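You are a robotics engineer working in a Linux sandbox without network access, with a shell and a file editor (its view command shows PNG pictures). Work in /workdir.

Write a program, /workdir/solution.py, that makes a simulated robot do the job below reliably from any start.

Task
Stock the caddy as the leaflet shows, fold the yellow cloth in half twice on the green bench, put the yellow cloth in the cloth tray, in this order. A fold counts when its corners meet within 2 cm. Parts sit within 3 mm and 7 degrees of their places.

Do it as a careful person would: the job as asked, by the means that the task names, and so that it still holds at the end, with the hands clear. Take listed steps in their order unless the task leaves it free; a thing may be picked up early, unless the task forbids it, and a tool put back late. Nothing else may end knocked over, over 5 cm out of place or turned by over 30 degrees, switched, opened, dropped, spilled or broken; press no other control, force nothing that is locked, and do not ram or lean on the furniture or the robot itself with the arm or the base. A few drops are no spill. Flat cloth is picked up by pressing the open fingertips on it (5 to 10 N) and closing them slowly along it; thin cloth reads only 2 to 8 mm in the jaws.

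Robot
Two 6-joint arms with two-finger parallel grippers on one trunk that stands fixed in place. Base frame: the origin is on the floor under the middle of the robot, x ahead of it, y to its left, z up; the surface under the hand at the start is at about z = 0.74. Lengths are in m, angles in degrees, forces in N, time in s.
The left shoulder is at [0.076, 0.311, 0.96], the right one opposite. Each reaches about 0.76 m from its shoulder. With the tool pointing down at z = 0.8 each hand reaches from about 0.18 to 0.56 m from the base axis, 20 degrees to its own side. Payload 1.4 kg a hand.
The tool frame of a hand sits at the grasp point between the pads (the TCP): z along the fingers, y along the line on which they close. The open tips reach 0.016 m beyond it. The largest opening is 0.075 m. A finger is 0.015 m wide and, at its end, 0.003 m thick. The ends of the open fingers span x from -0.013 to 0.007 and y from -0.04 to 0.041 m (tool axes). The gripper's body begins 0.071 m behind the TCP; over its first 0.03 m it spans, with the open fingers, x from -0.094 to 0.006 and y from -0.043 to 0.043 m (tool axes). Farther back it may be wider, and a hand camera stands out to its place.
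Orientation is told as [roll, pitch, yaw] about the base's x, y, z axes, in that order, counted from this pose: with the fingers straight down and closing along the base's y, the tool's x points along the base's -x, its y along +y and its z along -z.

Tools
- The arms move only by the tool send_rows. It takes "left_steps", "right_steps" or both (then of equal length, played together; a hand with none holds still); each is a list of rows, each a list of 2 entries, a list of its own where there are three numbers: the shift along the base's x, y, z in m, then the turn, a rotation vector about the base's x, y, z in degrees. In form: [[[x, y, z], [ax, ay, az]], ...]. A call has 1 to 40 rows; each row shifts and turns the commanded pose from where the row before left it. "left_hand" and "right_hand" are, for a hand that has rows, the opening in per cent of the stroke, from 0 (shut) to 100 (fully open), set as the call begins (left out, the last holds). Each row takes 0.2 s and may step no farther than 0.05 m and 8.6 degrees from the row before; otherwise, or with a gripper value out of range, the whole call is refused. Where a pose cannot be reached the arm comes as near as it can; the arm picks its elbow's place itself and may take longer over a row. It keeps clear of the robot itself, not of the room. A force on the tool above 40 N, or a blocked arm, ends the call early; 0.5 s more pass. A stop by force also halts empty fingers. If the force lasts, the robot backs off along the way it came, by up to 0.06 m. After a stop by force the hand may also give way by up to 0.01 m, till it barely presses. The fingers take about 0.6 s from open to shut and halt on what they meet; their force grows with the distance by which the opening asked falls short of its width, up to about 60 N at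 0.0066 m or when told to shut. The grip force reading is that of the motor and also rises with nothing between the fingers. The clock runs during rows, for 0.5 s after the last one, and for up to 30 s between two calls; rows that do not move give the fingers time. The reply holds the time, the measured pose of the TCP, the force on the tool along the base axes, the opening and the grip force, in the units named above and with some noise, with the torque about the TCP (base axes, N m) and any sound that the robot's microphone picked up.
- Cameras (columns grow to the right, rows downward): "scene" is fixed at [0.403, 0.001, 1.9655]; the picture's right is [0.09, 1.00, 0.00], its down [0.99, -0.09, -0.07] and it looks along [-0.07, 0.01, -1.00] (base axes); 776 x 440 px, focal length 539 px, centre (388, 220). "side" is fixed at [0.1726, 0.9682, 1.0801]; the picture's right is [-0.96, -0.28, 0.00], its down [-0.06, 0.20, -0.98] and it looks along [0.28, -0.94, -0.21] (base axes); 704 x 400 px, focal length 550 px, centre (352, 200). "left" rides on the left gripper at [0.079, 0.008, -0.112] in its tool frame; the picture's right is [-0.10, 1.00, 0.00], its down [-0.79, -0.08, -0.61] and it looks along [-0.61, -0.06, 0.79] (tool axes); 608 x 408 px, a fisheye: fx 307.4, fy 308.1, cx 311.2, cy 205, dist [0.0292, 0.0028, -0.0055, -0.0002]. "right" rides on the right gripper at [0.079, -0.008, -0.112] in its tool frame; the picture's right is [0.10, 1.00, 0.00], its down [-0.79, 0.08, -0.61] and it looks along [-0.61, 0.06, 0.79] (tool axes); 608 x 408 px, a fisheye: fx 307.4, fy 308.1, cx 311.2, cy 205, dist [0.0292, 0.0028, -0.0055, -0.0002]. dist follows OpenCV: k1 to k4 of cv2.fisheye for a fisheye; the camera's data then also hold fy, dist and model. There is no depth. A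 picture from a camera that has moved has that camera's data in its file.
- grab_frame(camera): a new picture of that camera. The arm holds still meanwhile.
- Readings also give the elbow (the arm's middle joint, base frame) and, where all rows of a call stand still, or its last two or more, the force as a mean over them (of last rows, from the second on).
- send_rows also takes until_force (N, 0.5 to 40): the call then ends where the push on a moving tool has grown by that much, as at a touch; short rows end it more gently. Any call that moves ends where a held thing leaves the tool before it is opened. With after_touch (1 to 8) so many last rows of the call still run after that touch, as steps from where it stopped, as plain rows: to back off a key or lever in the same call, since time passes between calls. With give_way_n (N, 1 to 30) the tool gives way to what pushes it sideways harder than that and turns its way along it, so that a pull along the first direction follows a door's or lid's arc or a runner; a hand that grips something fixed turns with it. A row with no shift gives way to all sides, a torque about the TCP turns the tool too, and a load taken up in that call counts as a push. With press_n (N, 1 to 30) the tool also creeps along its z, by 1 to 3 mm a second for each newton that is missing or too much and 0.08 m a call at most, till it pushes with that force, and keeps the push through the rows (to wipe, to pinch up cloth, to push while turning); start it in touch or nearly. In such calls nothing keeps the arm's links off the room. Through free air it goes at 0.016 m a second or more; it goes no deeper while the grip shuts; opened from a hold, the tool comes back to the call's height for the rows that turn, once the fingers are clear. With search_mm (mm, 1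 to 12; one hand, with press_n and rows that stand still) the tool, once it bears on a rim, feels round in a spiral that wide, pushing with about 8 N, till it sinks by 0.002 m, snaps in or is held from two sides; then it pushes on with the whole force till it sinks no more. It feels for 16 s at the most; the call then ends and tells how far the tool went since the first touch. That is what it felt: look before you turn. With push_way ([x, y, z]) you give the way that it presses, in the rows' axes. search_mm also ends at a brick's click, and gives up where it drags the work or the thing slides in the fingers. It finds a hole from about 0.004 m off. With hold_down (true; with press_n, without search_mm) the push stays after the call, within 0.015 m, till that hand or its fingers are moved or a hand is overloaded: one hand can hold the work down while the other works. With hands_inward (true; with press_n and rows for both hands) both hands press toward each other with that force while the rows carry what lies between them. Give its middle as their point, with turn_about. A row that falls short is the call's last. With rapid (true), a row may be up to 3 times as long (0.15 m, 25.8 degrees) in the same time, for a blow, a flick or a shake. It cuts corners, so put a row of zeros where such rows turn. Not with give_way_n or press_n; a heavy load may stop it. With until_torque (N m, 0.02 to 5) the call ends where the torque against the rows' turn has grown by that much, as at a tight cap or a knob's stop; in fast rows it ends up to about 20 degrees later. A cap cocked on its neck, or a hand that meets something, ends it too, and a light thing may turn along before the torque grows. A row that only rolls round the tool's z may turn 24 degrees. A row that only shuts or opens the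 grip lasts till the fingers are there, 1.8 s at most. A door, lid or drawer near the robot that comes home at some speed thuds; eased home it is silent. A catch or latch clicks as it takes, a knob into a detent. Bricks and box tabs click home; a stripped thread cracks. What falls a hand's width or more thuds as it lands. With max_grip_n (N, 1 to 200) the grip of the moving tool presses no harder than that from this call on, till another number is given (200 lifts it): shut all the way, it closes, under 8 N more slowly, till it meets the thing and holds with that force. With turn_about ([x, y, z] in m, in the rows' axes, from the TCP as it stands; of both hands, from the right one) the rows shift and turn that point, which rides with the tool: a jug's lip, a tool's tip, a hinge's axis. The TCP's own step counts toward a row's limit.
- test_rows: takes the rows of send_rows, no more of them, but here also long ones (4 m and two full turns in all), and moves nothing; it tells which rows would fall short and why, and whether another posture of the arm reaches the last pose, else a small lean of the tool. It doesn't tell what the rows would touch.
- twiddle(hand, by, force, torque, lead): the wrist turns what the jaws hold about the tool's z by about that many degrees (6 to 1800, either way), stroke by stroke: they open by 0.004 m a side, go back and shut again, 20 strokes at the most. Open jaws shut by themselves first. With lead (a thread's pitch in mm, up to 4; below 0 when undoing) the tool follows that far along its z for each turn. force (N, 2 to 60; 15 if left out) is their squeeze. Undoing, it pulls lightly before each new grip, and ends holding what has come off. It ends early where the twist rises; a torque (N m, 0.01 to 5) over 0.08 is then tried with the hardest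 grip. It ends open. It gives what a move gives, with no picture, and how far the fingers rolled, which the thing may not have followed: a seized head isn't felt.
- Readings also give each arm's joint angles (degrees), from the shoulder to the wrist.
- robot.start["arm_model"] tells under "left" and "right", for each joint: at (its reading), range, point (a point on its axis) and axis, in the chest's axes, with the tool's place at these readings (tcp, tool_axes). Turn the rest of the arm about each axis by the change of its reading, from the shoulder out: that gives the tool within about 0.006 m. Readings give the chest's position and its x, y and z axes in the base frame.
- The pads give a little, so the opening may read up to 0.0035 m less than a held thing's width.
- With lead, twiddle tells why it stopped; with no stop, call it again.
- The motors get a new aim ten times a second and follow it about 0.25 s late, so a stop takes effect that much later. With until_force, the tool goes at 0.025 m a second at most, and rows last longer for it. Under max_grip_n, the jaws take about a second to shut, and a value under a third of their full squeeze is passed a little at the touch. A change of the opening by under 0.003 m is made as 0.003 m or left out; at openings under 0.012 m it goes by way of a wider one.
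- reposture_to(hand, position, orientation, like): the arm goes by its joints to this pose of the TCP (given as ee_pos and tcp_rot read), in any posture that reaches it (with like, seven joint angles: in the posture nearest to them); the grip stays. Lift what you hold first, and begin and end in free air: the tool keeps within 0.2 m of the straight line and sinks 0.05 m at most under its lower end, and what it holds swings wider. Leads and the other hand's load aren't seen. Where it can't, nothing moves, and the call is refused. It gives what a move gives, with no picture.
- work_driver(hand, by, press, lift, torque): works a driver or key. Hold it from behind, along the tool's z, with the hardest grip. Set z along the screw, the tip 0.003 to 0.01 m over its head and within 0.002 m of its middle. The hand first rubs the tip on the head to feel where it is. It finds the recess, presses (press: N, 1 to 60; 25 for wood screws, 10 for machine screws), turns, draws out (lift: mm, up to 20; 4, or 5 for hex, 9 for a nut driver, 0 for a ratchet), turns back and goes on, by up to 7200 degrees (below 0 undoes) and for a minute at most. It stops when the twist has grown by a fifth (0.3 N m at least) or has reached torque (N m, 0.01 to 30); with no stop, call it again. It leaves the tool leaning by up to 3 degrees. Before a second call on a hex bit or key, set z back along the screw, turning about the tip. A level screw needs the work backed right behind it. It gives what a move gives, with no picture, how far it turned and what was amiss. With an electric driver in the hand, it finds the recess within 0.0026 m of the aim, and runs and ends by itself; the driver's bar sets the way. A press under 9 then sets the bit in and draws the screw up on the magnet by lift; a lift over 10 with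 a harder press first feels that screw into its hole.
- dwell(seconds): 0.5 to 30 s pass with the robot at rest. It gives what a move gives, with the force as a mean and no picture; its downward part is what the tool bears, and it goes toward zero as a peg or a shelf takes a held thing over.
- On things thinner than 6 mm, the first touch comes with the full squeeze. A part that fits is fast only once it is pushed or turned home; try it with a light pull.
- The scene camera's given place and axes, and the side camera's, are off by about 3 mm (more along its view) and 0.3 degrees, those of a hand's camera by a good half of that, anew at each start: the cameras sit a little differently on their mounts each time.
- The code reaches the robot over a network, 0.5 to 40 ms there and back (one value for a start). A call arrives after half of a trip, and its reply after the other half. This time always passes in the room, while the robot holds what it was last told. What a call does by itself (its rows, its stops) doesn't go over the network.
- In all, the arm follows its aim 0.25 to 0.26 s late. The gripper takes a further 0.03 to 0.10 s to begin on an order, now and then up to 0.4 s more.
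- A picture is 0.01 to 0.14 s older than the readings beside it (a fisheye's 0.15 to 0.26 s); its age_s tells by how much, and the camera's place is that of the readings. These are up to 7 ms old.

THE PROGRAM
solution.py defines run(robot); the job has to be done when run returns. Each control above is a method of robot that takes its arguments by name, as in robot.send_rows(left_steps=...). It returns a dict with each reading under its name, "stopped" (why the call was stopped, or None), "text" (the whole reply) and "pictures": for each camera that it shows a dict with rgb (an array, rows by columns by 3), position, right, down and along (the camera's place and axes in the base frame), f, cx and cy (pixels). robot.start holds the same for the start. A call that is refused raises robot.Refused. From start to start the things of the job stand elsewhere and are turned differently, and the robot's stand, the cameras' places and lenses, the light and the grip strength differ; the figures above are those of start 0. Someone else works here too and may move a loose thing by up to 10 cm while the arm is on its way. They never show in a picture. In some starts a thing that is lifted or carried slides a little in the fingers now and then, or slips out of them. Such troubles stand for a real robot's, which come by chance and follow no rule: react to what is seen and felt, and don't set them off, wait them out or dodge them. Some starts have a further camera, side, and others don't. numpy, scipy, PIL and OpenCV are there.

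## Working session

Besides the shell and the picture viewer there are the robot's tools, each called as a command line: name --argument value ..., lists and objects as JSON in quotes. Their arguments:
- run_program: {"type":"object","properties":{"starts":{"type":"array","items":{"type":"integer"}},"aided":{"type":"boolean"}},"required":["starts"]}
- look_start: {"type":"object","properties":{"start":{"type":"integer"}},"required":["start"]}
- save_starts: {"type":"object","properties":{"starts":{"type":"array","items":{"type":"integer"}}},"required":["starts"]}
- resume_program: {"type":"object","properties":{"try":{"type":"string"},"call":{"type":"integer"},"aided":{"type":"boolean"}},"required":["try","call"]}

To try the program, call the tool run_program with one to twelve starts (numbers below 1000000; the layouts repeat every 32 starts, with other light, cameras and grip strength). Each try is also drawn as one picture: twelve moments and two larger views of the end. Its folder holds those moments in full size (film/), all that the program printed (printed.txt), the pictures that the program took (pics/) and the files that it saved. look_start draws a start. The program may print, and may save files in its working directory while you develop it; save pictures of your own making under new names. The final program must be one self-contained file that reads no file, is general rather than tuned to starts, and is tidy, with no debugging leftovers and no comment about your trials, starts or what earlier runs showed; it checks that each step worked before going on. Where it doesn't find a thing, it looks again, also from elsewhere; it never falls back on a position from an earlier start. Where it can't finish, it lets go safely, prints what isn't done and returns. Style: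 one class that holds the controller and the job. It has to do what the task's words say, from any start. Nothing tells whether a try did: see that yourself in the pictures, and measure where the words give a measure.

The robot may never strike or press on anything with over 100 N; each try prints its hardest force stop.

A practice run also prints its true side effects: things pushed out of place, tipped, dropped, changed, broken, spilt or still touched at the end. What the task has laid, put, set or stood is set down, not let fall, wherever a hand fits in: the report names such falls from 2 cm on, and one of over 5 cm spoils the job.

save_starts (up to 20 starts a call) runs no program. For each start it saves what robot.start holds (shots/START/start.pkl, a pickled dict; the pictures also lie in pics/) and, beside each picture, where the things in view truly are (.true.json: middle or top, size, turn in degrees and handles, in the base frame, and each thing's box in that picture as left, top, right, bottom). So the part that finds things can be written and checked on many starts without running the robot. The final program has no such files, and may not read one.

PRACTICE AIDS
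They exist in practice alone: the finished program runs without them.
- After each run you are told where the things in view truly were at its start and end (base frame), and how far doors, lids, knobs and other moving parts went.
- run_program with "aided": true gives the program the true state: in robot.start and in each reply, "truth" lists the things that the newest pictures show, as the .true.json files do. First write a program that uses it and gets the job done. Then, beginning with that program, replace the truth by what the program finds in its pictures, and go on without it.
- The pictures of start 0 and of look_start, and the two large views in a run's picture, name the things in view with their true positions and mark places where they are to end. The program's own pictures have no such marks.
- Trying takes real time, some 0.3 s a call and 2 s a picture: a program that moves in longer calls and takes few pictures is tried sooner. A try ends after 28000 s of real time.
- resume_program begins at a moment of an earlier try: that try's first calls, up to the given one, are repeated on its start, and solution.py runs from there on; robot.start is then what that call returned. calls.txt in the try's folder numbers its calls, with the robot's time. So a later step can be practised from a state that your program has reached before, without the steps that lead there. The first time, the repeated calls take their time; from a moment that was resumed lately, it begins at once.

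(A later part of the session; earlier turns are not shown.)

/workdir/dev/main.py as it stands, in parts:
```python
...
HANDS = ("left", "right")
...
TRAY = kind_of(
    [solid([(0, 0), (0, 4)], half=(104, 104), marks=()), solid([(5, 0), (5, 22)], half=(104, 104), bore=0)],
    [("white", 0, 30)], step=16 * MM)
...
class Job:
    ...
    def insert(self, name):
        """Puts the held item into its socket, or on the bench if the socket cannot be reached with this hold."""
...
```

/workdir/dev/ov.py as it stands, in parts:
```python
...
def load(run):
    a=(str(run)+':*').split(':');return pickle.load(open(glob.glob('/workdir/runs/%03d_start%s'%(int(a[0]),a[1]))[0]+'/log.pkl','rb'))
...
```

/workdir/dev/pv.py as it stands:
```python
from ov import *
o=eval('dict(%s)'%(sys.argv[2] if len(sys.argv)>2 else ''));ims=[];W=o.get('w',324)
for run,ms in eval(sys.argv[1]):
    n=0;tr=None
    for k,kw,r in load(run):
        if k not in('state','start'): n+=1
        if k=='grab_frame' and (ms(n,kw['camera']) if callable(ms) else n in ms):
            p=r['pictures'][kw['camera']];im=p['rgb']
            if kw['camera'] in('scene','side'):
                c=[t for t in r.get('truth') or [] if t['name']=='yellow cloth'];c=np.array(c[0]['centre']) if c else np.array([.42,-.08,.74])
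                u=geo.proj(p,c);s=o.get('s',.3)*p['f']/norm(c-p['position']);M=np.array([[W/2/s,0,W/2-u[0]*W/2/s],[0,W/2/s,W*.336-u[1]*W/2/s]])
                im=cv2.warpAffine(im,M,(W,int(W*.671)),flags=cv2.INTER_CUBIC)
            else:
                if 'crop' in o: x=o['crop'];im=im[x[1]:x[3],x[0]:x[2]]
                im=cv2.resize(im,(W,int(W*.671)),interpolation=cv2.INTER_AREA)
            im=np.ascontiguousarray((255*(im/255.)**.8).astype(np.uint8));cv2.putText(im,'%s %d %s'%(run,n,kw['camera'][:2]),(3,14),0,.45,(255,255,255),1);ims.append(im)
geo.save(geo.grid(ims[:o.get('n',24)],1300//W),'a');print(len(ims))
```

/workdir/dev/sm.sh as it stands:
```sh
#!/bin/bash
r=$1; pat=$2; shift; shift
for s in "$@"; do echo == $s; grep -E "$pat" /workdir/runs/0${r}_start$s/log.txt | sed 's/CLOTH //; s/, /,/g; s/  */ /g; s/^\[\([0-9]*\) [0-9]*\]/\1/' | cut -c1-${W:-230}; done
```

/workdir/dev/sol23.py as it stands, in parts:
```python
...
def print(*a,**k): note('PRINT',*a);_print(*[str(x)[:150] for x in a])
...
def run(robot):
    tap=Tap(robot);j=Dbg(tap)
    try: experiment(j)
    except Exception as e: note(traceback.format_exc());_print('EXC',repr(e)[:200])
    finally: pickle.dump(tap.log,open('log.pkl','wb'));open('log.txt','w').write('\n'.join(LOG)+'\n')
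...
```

```bash
cd /workdir/dev; W=200 ./sm.sh 28 "CLOTH (touch|pinched|lifted|laid)|PINCH" 39 29 61 3 35 10 42 19 | grep -v " roll [4-9]" | awk '/==/{n=0} {n++} n<=11' | sed 's/ top.*//'; python pv.py "[('28:51',[71,72,73,74,75,79,80]),('28:7',[63,66,67,71,72])]" "w=432"
```

```text
== 39
29 touch [[330,161,741],[353,-134,741],[645,-96,741],[625,171,741]] l [475,151,744] roll -0.9 d [-144,-144,151,151] r [496,-104,744] roll 0.6 d [145,144,-150,-150]
31 PINCH left soft 8.6 firm 2.3 [-2.2 -0.2 14.6] right soft 12.0 firm 2.6 [ 0.1 -0.5 14.2]
32 pinched [[355,165,741],[378,-133,741],[636,-113,741],[614,184,741]] l [477,149,744] roll -0.5 d [-121,-121,138,139] r [498,-104,743] roll 0.1 d [123,122,-137,-137]
36 lifted [[304,117,778],[327,-179,780],[336,-179,753],[306,114,748]]
39 laid [[367,125,743],[388,-173,743],[366,-176,741],[339,122,742]]
63 touch [[512,70,754],[248,-19,743],[240,2,741],[493,97,742]] l [374,29,744] roll -0.3 d [144,-134,-135,135] r [409,-86,743] roll 1.0 d [-149,129,130,-140]
65 PINCH left soft 3.6 firm 3.1 [-3.1 2.7 15.9] right soft 4.2 firm 3.4 [ 0.5 -1.8 16.1]
67 pinched [[509,59,752],[278,-3,743],[274,22,741],[493,89,742]] l [378,25,744] roll 0.1 d [135,-104,-99,130] r [414,-83,741] roll 0.1 d [-136,103,98,-131]
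72 lifted [[338,-31,767],[277,-6,804],[268,17,795],[281,11,764]]
75 laid [[371,-20,741],[339,15,745],[333,40,741],[314,17,741]]
== 29
29 touch [[256,60,741],[303,-232,741],[591,-171,741],[550,93,741]] l [387,65,740] roll -1.2 d [-130,-131,163,166] r [428,-193,741] roll 1.1 d [128,129,-165,-167]
31 PINCH left soft 2.2 firm 1.8 [-1.3 1.7 17.6] right soft 2.4 firm 2.2 [-2.5 -0.4 17.1]
32 pinched [[278,69,741],[323,-227,741],[582,-184,741],[524,108,741]] l [385,63,740] roll -1.5 d [-105,-108,155,144] r [429,-193,740] roll 1.0 d [107,111,-152,-142]
36 lifted [[293,59,776],[326,-235,783],[335,-229,754],[296,58,748]]
39 laid [[356,77,743],[392,-220,742],[367,-218,741],[335,79,742]]
64 touch [[503,46,743],[258,-66,742],[254,-50,741],[492,62,746]] l [359,-6,738] roll -0.7 d [153,-116,-114,149] r [408,-119,743] roll 0.8 d [-152,117,115,-148]
66 PINCH left soft 2.2 firm 1.8 [-1.5 1.1 20.9] right soft 10.6 firm 4.0 [ 0. -1.7 21.2]
68 pinched [[506,38,743],[270,-67,741],[274,-33,741],[497,56,744]] l [361,-10,738] roll -0.6 d [152,-106,-89,151] r [408,-118,742] roll 1.0 d [-150,108,92,-148]
73 lifted [[343,-48,746],[305,-51,789],[303,-20,787],[344,-29,741]]
76 laid [[348,-42,741],[367,-13,744],[362,19,741],[349,-32,741]]
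== 61
29 touch [[256,60,741],[303,-232,741],[592,-171,741],[550,93,741]] l [390,67,741] roll -0.8 d [-133,-132,163,162] r [428,-190,743] roll 1.3 d [132,130,-164,-163]
31 PINCH left soft 2.5 firm 2.2 [-1.7 2.5 12.8] right soft 2.5 firm 2.2 [-0.5 -0.5 14.5]
32 pinched [[280,66,741],[324,-230,741],[580,-192,741],[537,103,741]] l [391,66,740] roll -0.7 d [-109,-112,147,150] r [431,-189,742] roll 0.9 d [111,111,-147,-148]
36 lifted [[289,61,777],[331,-231,780],[334,-228,750],[296,64,750]]
39 laid [[357,76,743],[389,-219,742],[364,-220,741],[339,78,741]]
64 touch [[497,30,751],[262,-56,743],[257,-33,741],[478,42,742]] l [378,-7,738] roll -0.9 d [124,-124,-124,108] r [404,-122,741] roll 1.1 d [-125,124,123,-109]
66 PINCH left soft 8.3 firm 8.3 [-2.1 1.9 15.8] right soft 8.6 firm 8.6 [-1.3 -0.8 17.5]
68 pinched [[525,18,750],[293,-49,742],[293,-21,741],[513,45,742]] l [382,-10,738] roll -0.6 d [145,-96,-90,140] r [406,-119,741] roll 0.9 d [-146,95,89,-140]
73 lifted [[317,2,770],[302,-43,800],[302,-13,793],[310,22,769]]
76 laid [[363,21,741],[383,-14,745],[379,12,744],[356,43,741]]
== 3
36 touch [[298,165,741],[329,-119,741],[620,-95,741],[590,201,741]] l [443,170,744] roll -0.7 d [-145,-143,149,149] r [469,-99,745] roll 0.4 d [145,142,-150,-149]
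38 PINCH left soft 2.9 firm 2.9 [-0.9 1.2 11.9] right soft 2.7 firm 2.7 [-2.5 -1.7 10.5]
39 pinched [[315,172,741],[350,-125,741],[612,-95,741],[575,201,741]] l [447,168,743] roll 0.2 d [-131,-126,137,130] r [475,-97,743] roll -1.0 d [134,127,-136,-127]
43 lifted [[268,163,764],[306,-130,761],[316,-127,763],[273,162,764]]
46 laid [[317,171,741],[351,-126,741],[358,-125,741],[323,171,741]]
70 touch [[531,123,741],[315,55,741],[315,47,741],[534,121,741]] l [434,71,743] roll -1.2 d [107,-119,-121,109] r [464,-34,742] roll 0.6 d [-105,121,123,-107]
72 PINCH left soft 2.9 firm 2.1 [-1.5 2.2 12.1] right soft 4.6 firm 4.6 [-0.7 -0.9 9.2]
74 pinched [[559,126,742],[333,48,741],[331,42,741],[558,123,741]] l [432,66,743] roll -1.8 d [138,-101,-104,136] r [467,-32,742] roll -0.4 d [-129,109,113,-127]
79 lifted [[324,-10,741],[288,-11,795],[302,-59,741],[360,-44,741]]
82 laid [[324,-10,741],[372,25,741],[333,-57,757],[361,-44,741]]
== 35
36 touch [[302,163,741],[336,-130,741],[619,-102,741],[595,194,741]] l [440,171,740] roll -1.4 d [-138,-133,152,157] r [471,-93,746] roll 0.4 d [143,138,-147,-152]
38 PINCH left soft 2.6 firm 2.0 [-2.6 1.5 10.8] right soft 2.6 firm 2.0 [-0.6 -1.5 14.6]
39 pinched [[325,169,741],[362,-127,741],[600,-114,741],[588,184,741]] l [444,170,739] roll -0.7 d [-119,-111,127,144] r [477,-91,745] roll -0.9 d [126,118,-120,-137]
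43 lifted [[285,164,785],[316,-117,760],[348,-146,790],[283,143,753]]
46 laid [[338,174,741],[357,-124,741],[397,-149,741],[323,141,741]]
70 touch [[567,121,741],[306,49,741],[286,-7,741],[517,103,743]] l [406,70,739] roll -1.3 d [169,-102,-136,116] r [440,-44,743] roll 0.9 d [-166,105,139,-113]
72 PINCH left soft 2.6 firm 2.3 [-0.1 2.5 15.6] right soft 3.2 firm 2.9 [-2.9 -1. 13.5]
74 pinched [[566,113,741],[343,64,741],[300,-13,741],[509,105,742]] l [412,67,738] roll -0.4 d [161,-67,-129,104] r [448,-39,742] roll -1.3 d [-154,74,136,-97]
79 lifted [[342,-14,741],[300,25,831],[272,-46,764],[278,-41,751]]
82 laid [[357,-10,741],[388,55,741],[343,-26,749],[336,6,751]]
== 10
37 touch [[340,52,741],[337,-244,741],[628,-244,741],[631,53,741]] l [481,36,743] roll -0.8 d [-141,-139,152,150] r [477,-238,740] roll 1.4 d [141,140,-151,-150]
39 PINCH left soft 11.2 firm 2.8 [ 1. 0.8 14. ] right soft 2.8 firm 2.8 [-2. -0.2 11. ]
40 pinched [[361,53,741],[360,-247,741],[621,-246,741],[623,52,741]] l [483,35,741] roll -0.3 d [-122,-119,142,140] r [479,-238,739] roll 0.9 d [123,119,-142,-139]
44 lifted [[328,69,774],[328,-228,780],[336,-225,749],[328,68,746]]
47 laid [[397,72,743],[396,-228,743],[370,-226,741],[372,73,742]]
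71 touch [[594,-29,743],[333,-66,743],[333,-42,741],[572,-9,742]] l [465,-56,742] roll -0.8 d [128,-131,-132,106] r [462,-171,742] roll 0.7 d [-127,132,133,-104]
73 PINCH left soft 2.4 firm 2.4 [-0.5 1.5 14.2] right soft 10.1 firm 6.3 [-1.1 -1.3 18.5]
75 pinched [[607,-43,743],[362,-63,741],[376,-30,741],[600,-12,742]] l [468,-60,742] roll -0.6 d [139,-105,-92,131] r [464,-169,741] roll 0.5 d [-137,107,94,-129]
80 lifted [[343,-8,755],[301,-28,806],[326,5,809],[329,38,761]]
83 laid [[378,-7,741],[406,-30,754],[415,5,748],[370,29,741]]
== 42
37 touch [[340,86,741],[336,-207,741],[628,-210,741],[632,86,741]] l [485,71,744] roll -0.7 d [-145,-144,148,147] r [477,-197,744] roll 1.0 d [142,141,-151,-150]
39 PINCH left soft 2.5 firm 2.2 [-1.7 1.4 16.3] right soft 2.3 firm 2.1 [-1.4 -0.4 19.2]
40 pinched [[358,89,741],[354,-210,741],[617,-213,741],[620,86,741]] l [491,69,744] roll 0.5 d [-133,-134,129,129] r [476,-196,743] roll 1.1 d [125,122,-141,-137]
44 lifted [[335,77,765],[336,-219,780],[346,-205,750],[340,91,767]]
47 laid [[380,77,743],[400,-222,741],[382,-210,741],[387,90,741]]
71 touch [[591,-15,744],[335,-63,741],[346,-46,741],[603,-13,741]] l [466,-43,744] roll -1.2 d [127,-133,-120,140] r [481,-158,744] roll 1.3 d [-129,131,118,-141]
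73 PINCH left soft 2.2 firm 2.0 [-3.7 2.4 18.9] right soft 8.6 firm 2.3 [ 0.7 -0.5 20. ]
75 pinched [[608,-20,743],[350,-83,741],[376,-43,741],[621,-22,741]] l [461,-49,744] roll -3.0 d [149,-115,-84,162] r [484,-158,743] roll 1.2 d [-141,123,92,-153]
80 lifted [[342,-42,757],[329,-83,780],[324,-33,812],[352,-46,741]]
83 laid [[382,-22,741],[384,-74,764],[418,-13,749],[382,-37,741]]
== 19
36 touch [[348,149,741],[353,-147,741],[642,-143,741],[643,152,741]] l [481,138,740] roll -1.0 d [-133,-130,158,162] r [483,-133,743] roll 0.8 d [133,130,-159,-161]
38 PINCH left soft 2.7 firm 2.0 [-1.5 0.3 9.5] right soft 10.5 firm 2.7 [ 0.8 0.6 11. ]
39 pinched [[363,149,741],[376,-150,741],[635,-143,741],[628,155,741]] l [486,136,740] roll 0.1 d [-123,-114,145,142] r [486,-132,743] roll 0.4 d [123,110,-149,-142]
43 lifted [[314,143,763],[303,-148,787],[322,-139,756],[317,155,763]]
46 laid [[366,144,743],[380,-154,741],[358,-139,741],[378,159,741]]
71 touch [[588,75,744],[337,8,741],[347,32,741],[599,75,741]] l [454,36,742] roll -0.6 d [138,-121,-107,149] r [476,-77,745] roll 0.5 d [-136,123,109,-147]
73 PINCH left soft 6.0 firm 6.0 [-2.3 1.2 8.9] right soft 4.1 firm 3.1 [-0.6 -0.9 10.1]
75 pinched [[607,69,743],[352,7,741],[369,36,741],[618,67,741]] l [458,35,742] roll 0.0 d [153,-109,-87,163] r [478,-75,744] roll 0.2 d [-150,111,90,-161]
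80 lifted [[350,25,756],[334,-8,784],[331,18,791],[352,17,741]]
83 laid [[375,40,741],[392,12,746],[403,41,747],[376,16,741]]
10
```

View /workdir/v/a.png

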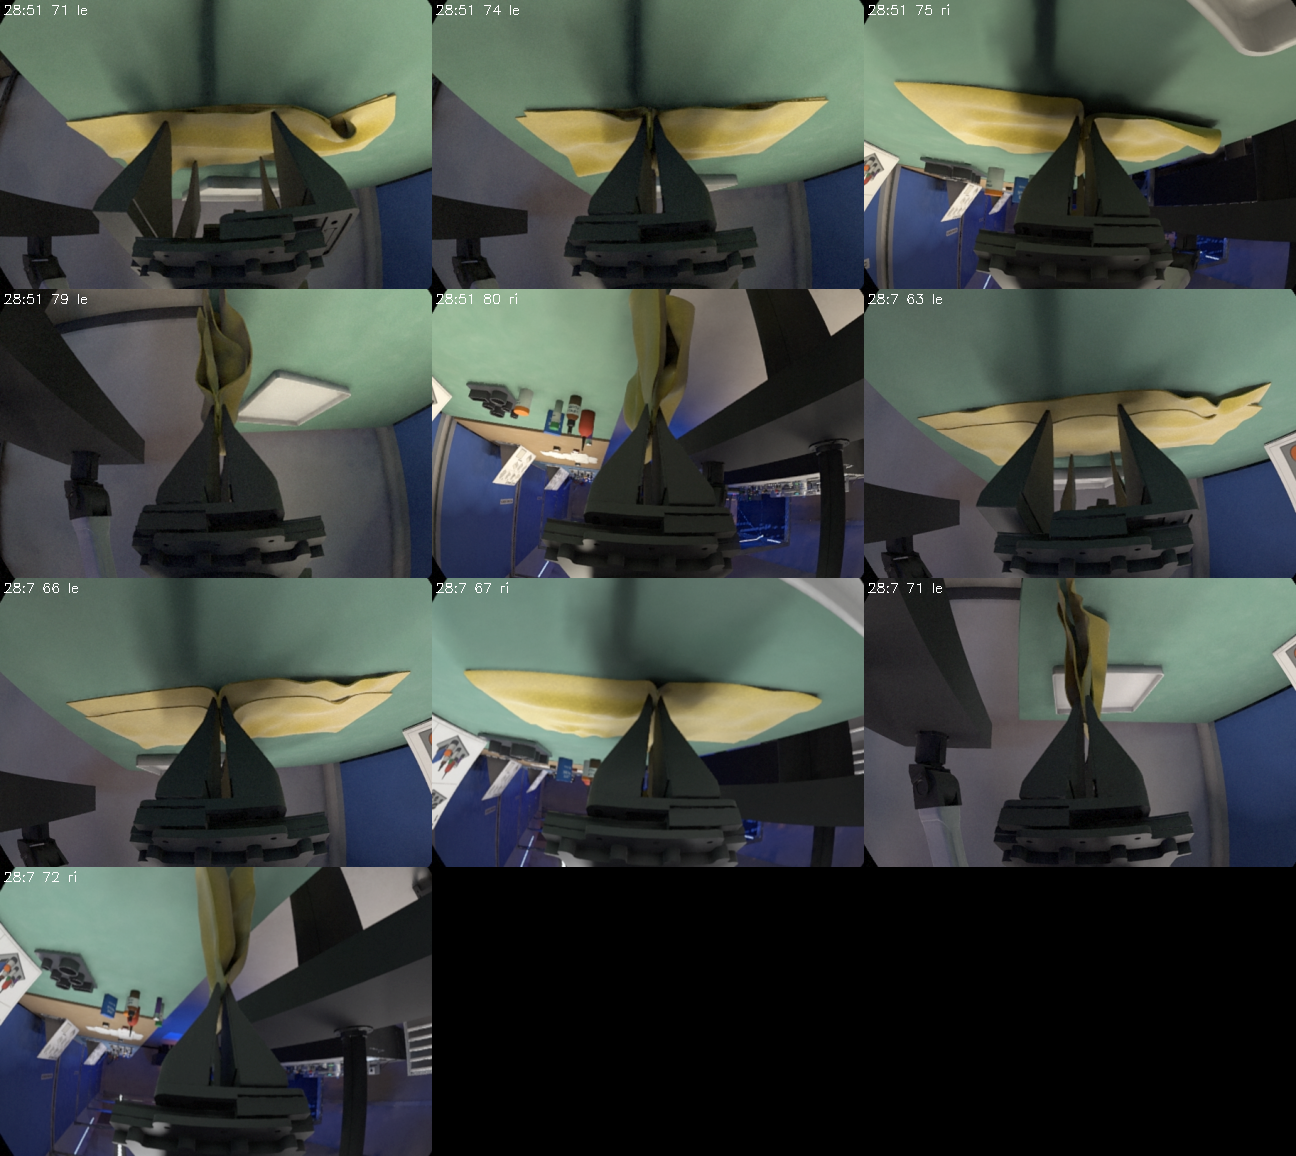

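```bash
cd /workdir/dev; python - <<'E'
import subprocess
from ov import *
L=[]
for s in (51,3,61,7):
    log=open(f'/workdir/runs/028_start{s}/log.txt').read().split('\n')
    ns=[int(l[1:].split()[0]) for l in log if 'CLOTH survey' in l][-2:]+[int(l[1:].split()[0]) for l in log if 'CLOTH FOLD2' in l or 'CLOTH TRAY' in l]
    L.append((f'28:{s}',ns))
print(L)
subprocess.run(['python','pv.py',repr(L),'w=324,s=.27'])
E
python - <<'E'
import sys;sys.path.insert(0,'/workdir/dev')
from ov import *
np.set_printoptions(precision=1,suppress=True,linewidth=200)
n=0
for k,kw,r in load('28:51'):
    if k not in('state','start'): n+=1
    if k=='send_rows' and 52<=n<=57: print(n,len(kw.get('left_steps',[])),*[(np.array(r[h+'_ee_pos'])*1000,r[h+'_ft_force']) for h in HANDS])
E
```

```text
15
[('28:51', [51, 58, 87, 110]), ('28:3', [51, 58, 86, 109]), ('28:61', [44, 51, 81]), ('28:7', [43, 50, 80, 103])]
52 2 (array([103.5, 537.4, 980.7]), [0.9, 2.0, 0.8]) (array([ 202.2, -482.6,  982.2]), [1.8, -1.4, 1.0])
53 30 (array([405.2,  66.7, 803.6]), [-0.3, 0.2, 1.6]) (array([ 472.3, -123.9,  793.7]), [-3.1, -1.9, 1.9])
54 9 (array([401.2,  68.6, 766.8]), [-3.1, 1.7, 12.5]) (array([ 468.8, -129.2,  756.6]), [-5.6, -1.4, 10.9])
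55 25 (array([578.6,   3. , 767. ]), [-8.8, 4.3, 9.9]) (array([385.4, -47.9, 758.3]), [1.1, -2.4, 6.0])
56 8 (array([581.1,   2.8, 841.5]), [-8.3, 5.6, -1.1]) (array([384.4, -46.2, 819. ]), [0.2, -0.3, -2.5])
57 36 (array([105.6, 538.2, 981.4]), [0.8, 2.3, 1.3]) (array([ 205. , -481.6,  983.9]), [0.7, -0.1, -2.0])
```

View /workdir/v/a.png

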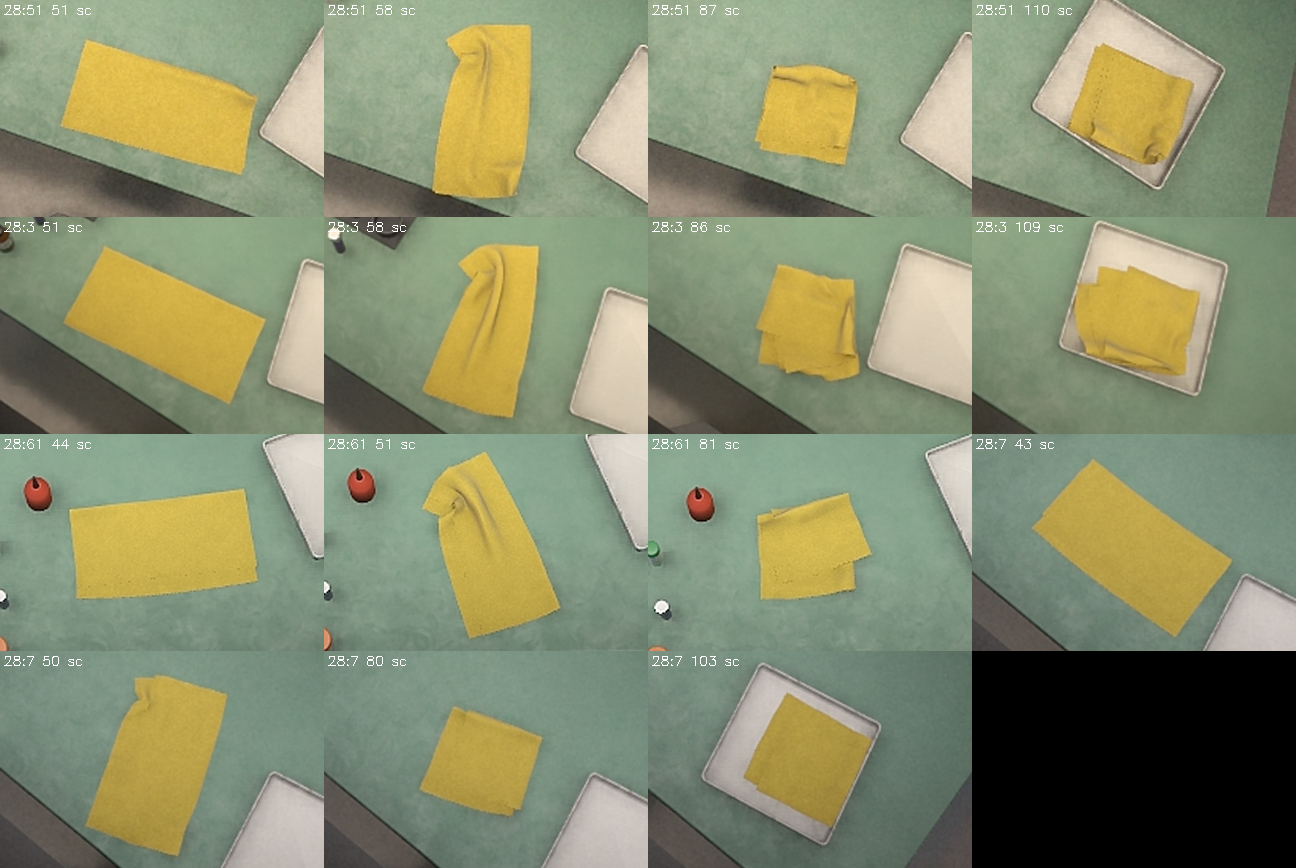

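```bash
cd /workdir/dev; for s in 61 35 26 58; do echo == $s; grep -v "SIGHT\|look " ../runs/028_start$s/log.txt | tail -22 | grep -v "^    self\|^    j\.\|\^\^\|raise\|^    try\|Traceback" | cut -c1-190 | head -12; done; python - <<'E'
import sys;sys.path.insert(0,'/workdir/dev')
from ov import *
np.set_printoptions(precision=1,suppress=True,linewidth=200)
for s in (61,35,26,58):
    L=[x for x in load('28:%d'%s) if x[0]=='send_rows'][-3:]
    for k,kw,r in L: print(s,len(kw.get('right_steps',[])),*[(np.array(r[h+'_ee_pos'])*1000,r[h+'_tcp_rot'],r[h+'_ft_force']) for h in HANDS[s>30 and s!=58:]],r['right_joint angles'] if 'right_joint angles' in r else '')
E
```

```text
== 61
  File "solution.py", line 1686, in experiment
  File "solution.py", line 1607, in stow_cloth
  File "solution.py", line 1529, in pinch
  File "solution.py", line 993, in move
  File "solution.py", line 1651, in follow
    Job.follow(s,paths,**kw)
  File "solution.py", line 988, in follow
  File "solution.py", line 958, in send
RuntimeError: stopped in row 4 (right hand): the force on the tool passed its limit at 40 N (the readings are from after the stop); the commanded pose is now the measured one

== 35
  File "solution.py", line 1660, in run
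  File "solution.py", line 1686, in experiment
  File "solution.py", line 1607, in stow_cloth
  File "solution.py", line 1531, in pinch
  File "solution.py", line 998, in grip
              **{hand + "_hand": 100 * self.arms[hand].opening / STROKE for hand in openings})
  File "solution.py", line 958, in send
RuntimeError: stopped in row 5 (right hand): the force on the tool passed its limit at 40 N (the readings are from after the stop); the commanded pose is now the measured one

== 26
  File "solution.py", line 1565, in fold
    plan, stretch = self.make_room(), P["stretch"][self.folds]
  File "solution.py", line 1550, in make_room
  File "solution.py", line 1521, in slide_cloth
  File "solution.py", line 1499, in carry
  File "solution.py", line 1651, in follow
    Job.follow(s,paths,**kw)
  File "solution.py", line 988, in follow
  File "solution.py", line 958, in send
RuntimeError: right hand out of reach, approached as far as the arm can: row 14 (row 14: the arm would meet the robot's body; short by 0.005 m and 1.0 degrees)

== 58
  File "solution.py", line 1565, in fold
    plan, stretch = self.make_room(), P["stretch"][self.folds]
  File "solution.py", line 1550, in make_room
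  File "solution.py", line 1521, in slide_cloth
  File "solution.py", line 1499, in carry
  File "solution.py", line 1651, in follow
    Job.follow(s,paths,**kw)
  File "solution.py", line 988, in follow
  File "solution.py", line 958, in send
RuntimeError: right hand out of reach, approached as far as the arm can: row 23 (row 23: the arm would meet the robot's body; short by 0.006 m and 1.0 degrees)

61 5 (array([495. , -36.8, 803.2]), [5.3, -10.8, 89.6], [-3.4, -3.0, 1.1]) [31.4, 75.0, 0.0, 24.4, 79.5, 78.1, -58.5]
61 3 (array([497.1, -31.7, 773.3]), [5.4, -11.0, 89.8], [-2.8, -1.8, 1.0]) [31.7, 78.5, 0.0, 24.0, 76.3, 77.8, -58.5]
61 11 (array([497.6, -31.5, 761.4]), [5.6, -10.8, 89.8], [0.3, 0.1, 0.5]) [31.7, 79.9, 0.0, 23.8, 75.3, 77.9, -58.5]
35 4 (array([512.2,  -3.5, 771.9]), [-2.0, -20.7, 119.5], [-10.0, -4.9, -0.7]) [31.4, 77.9, 0.0, 25.6, 73.7, 69.4, -87.2]
35 11 (array([506.5,  -6.1, 759.3]), [0.1, -20.2, 117.6], [-14.1, -8.2, 13.3]) [31.7, 79.3, 0.0, 25.5, 73.8, 69.9, -85.7]
35 6 (array([508. ,  -5. , 763.6]), [-0.4, -20.2, 117.1], [-11.7, -7.3, 1.4]) [31.6, 78.6, 0.0, 26.0, 73.4, 69.9, -85.0]
26 25 (array([387.8,  49.5, 794.5]), [2.7, -21.2, -40.3], [-1.2, 0.7, 0.6]) (array([ 427.1, -153.3,  788.5]), [1.0, -27.8, 19.6], [0.0, -0.9, 1.1]) [21.5, 26.9, 0.0, 120.4, 4.9, 89.9, 1.7]
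26 8 (array([380.8,  51.9, 760.9]), [2.6, -19.7, -40.6], [0.5, 0.8, 16.1]) (array([ 426.7, -157.9,  753.3]), [0.5, -27.5, 19.2], [-1.8, -0.3, 12.7]) [21.2, 32.6, 0.0, 122.1, -2.2, 90.4, 1.8]
26 18 (array([479.9,  -7.8, 761.8]), [2.7, -17.8, -39.3], [-6.8, 5.7, 10.5]) (array([ 311. , -121.6,  754. ]), [-0.1, -30.1, 33.0], [2.4, -0.5, 3.3]) [35.8, 20.0, 0.0, 146.5, -16.5, 91.5, 2.4]
58 26 (array([381.6,  23.3, 800.1]), [2.8, -21.2, -43.1], [-3.3, 2.9, 0.1]) (array([ 460.4, -172.4,  787.4]), [1.1, -28.0, 15.2], [-0.4, -0.2, 0.9]) [17.5, 31.0, 0.0, 113.9, 7.1, 90.0, 2.0]
58 8 (array([375.9,  30.8, 761.6]), [2.7, -19.2, -43.5], [-3.0, 2.0, 12.5]) (array([ 455.7, -173.3,  753.1]), [1.1, -27.4, 15.1], [-3.5, -1.5, 12.2]) [17.6, 35.9, 0.0, 115.7, 1.0, 90.0, 2.1]
58 24 (array([486.5,   9.6, 761.9]), [3.0, -17.7, -37.7], [-6.7, 5.3, 9.0]) (array([302.3, -95. , 754.2]), [-0.8, -29.9, 38.5], [0.5, -1.9, 7.3]) [41.0, 21.2, 0.0, 144.1, -15.2, 92.0, 2.1]
```

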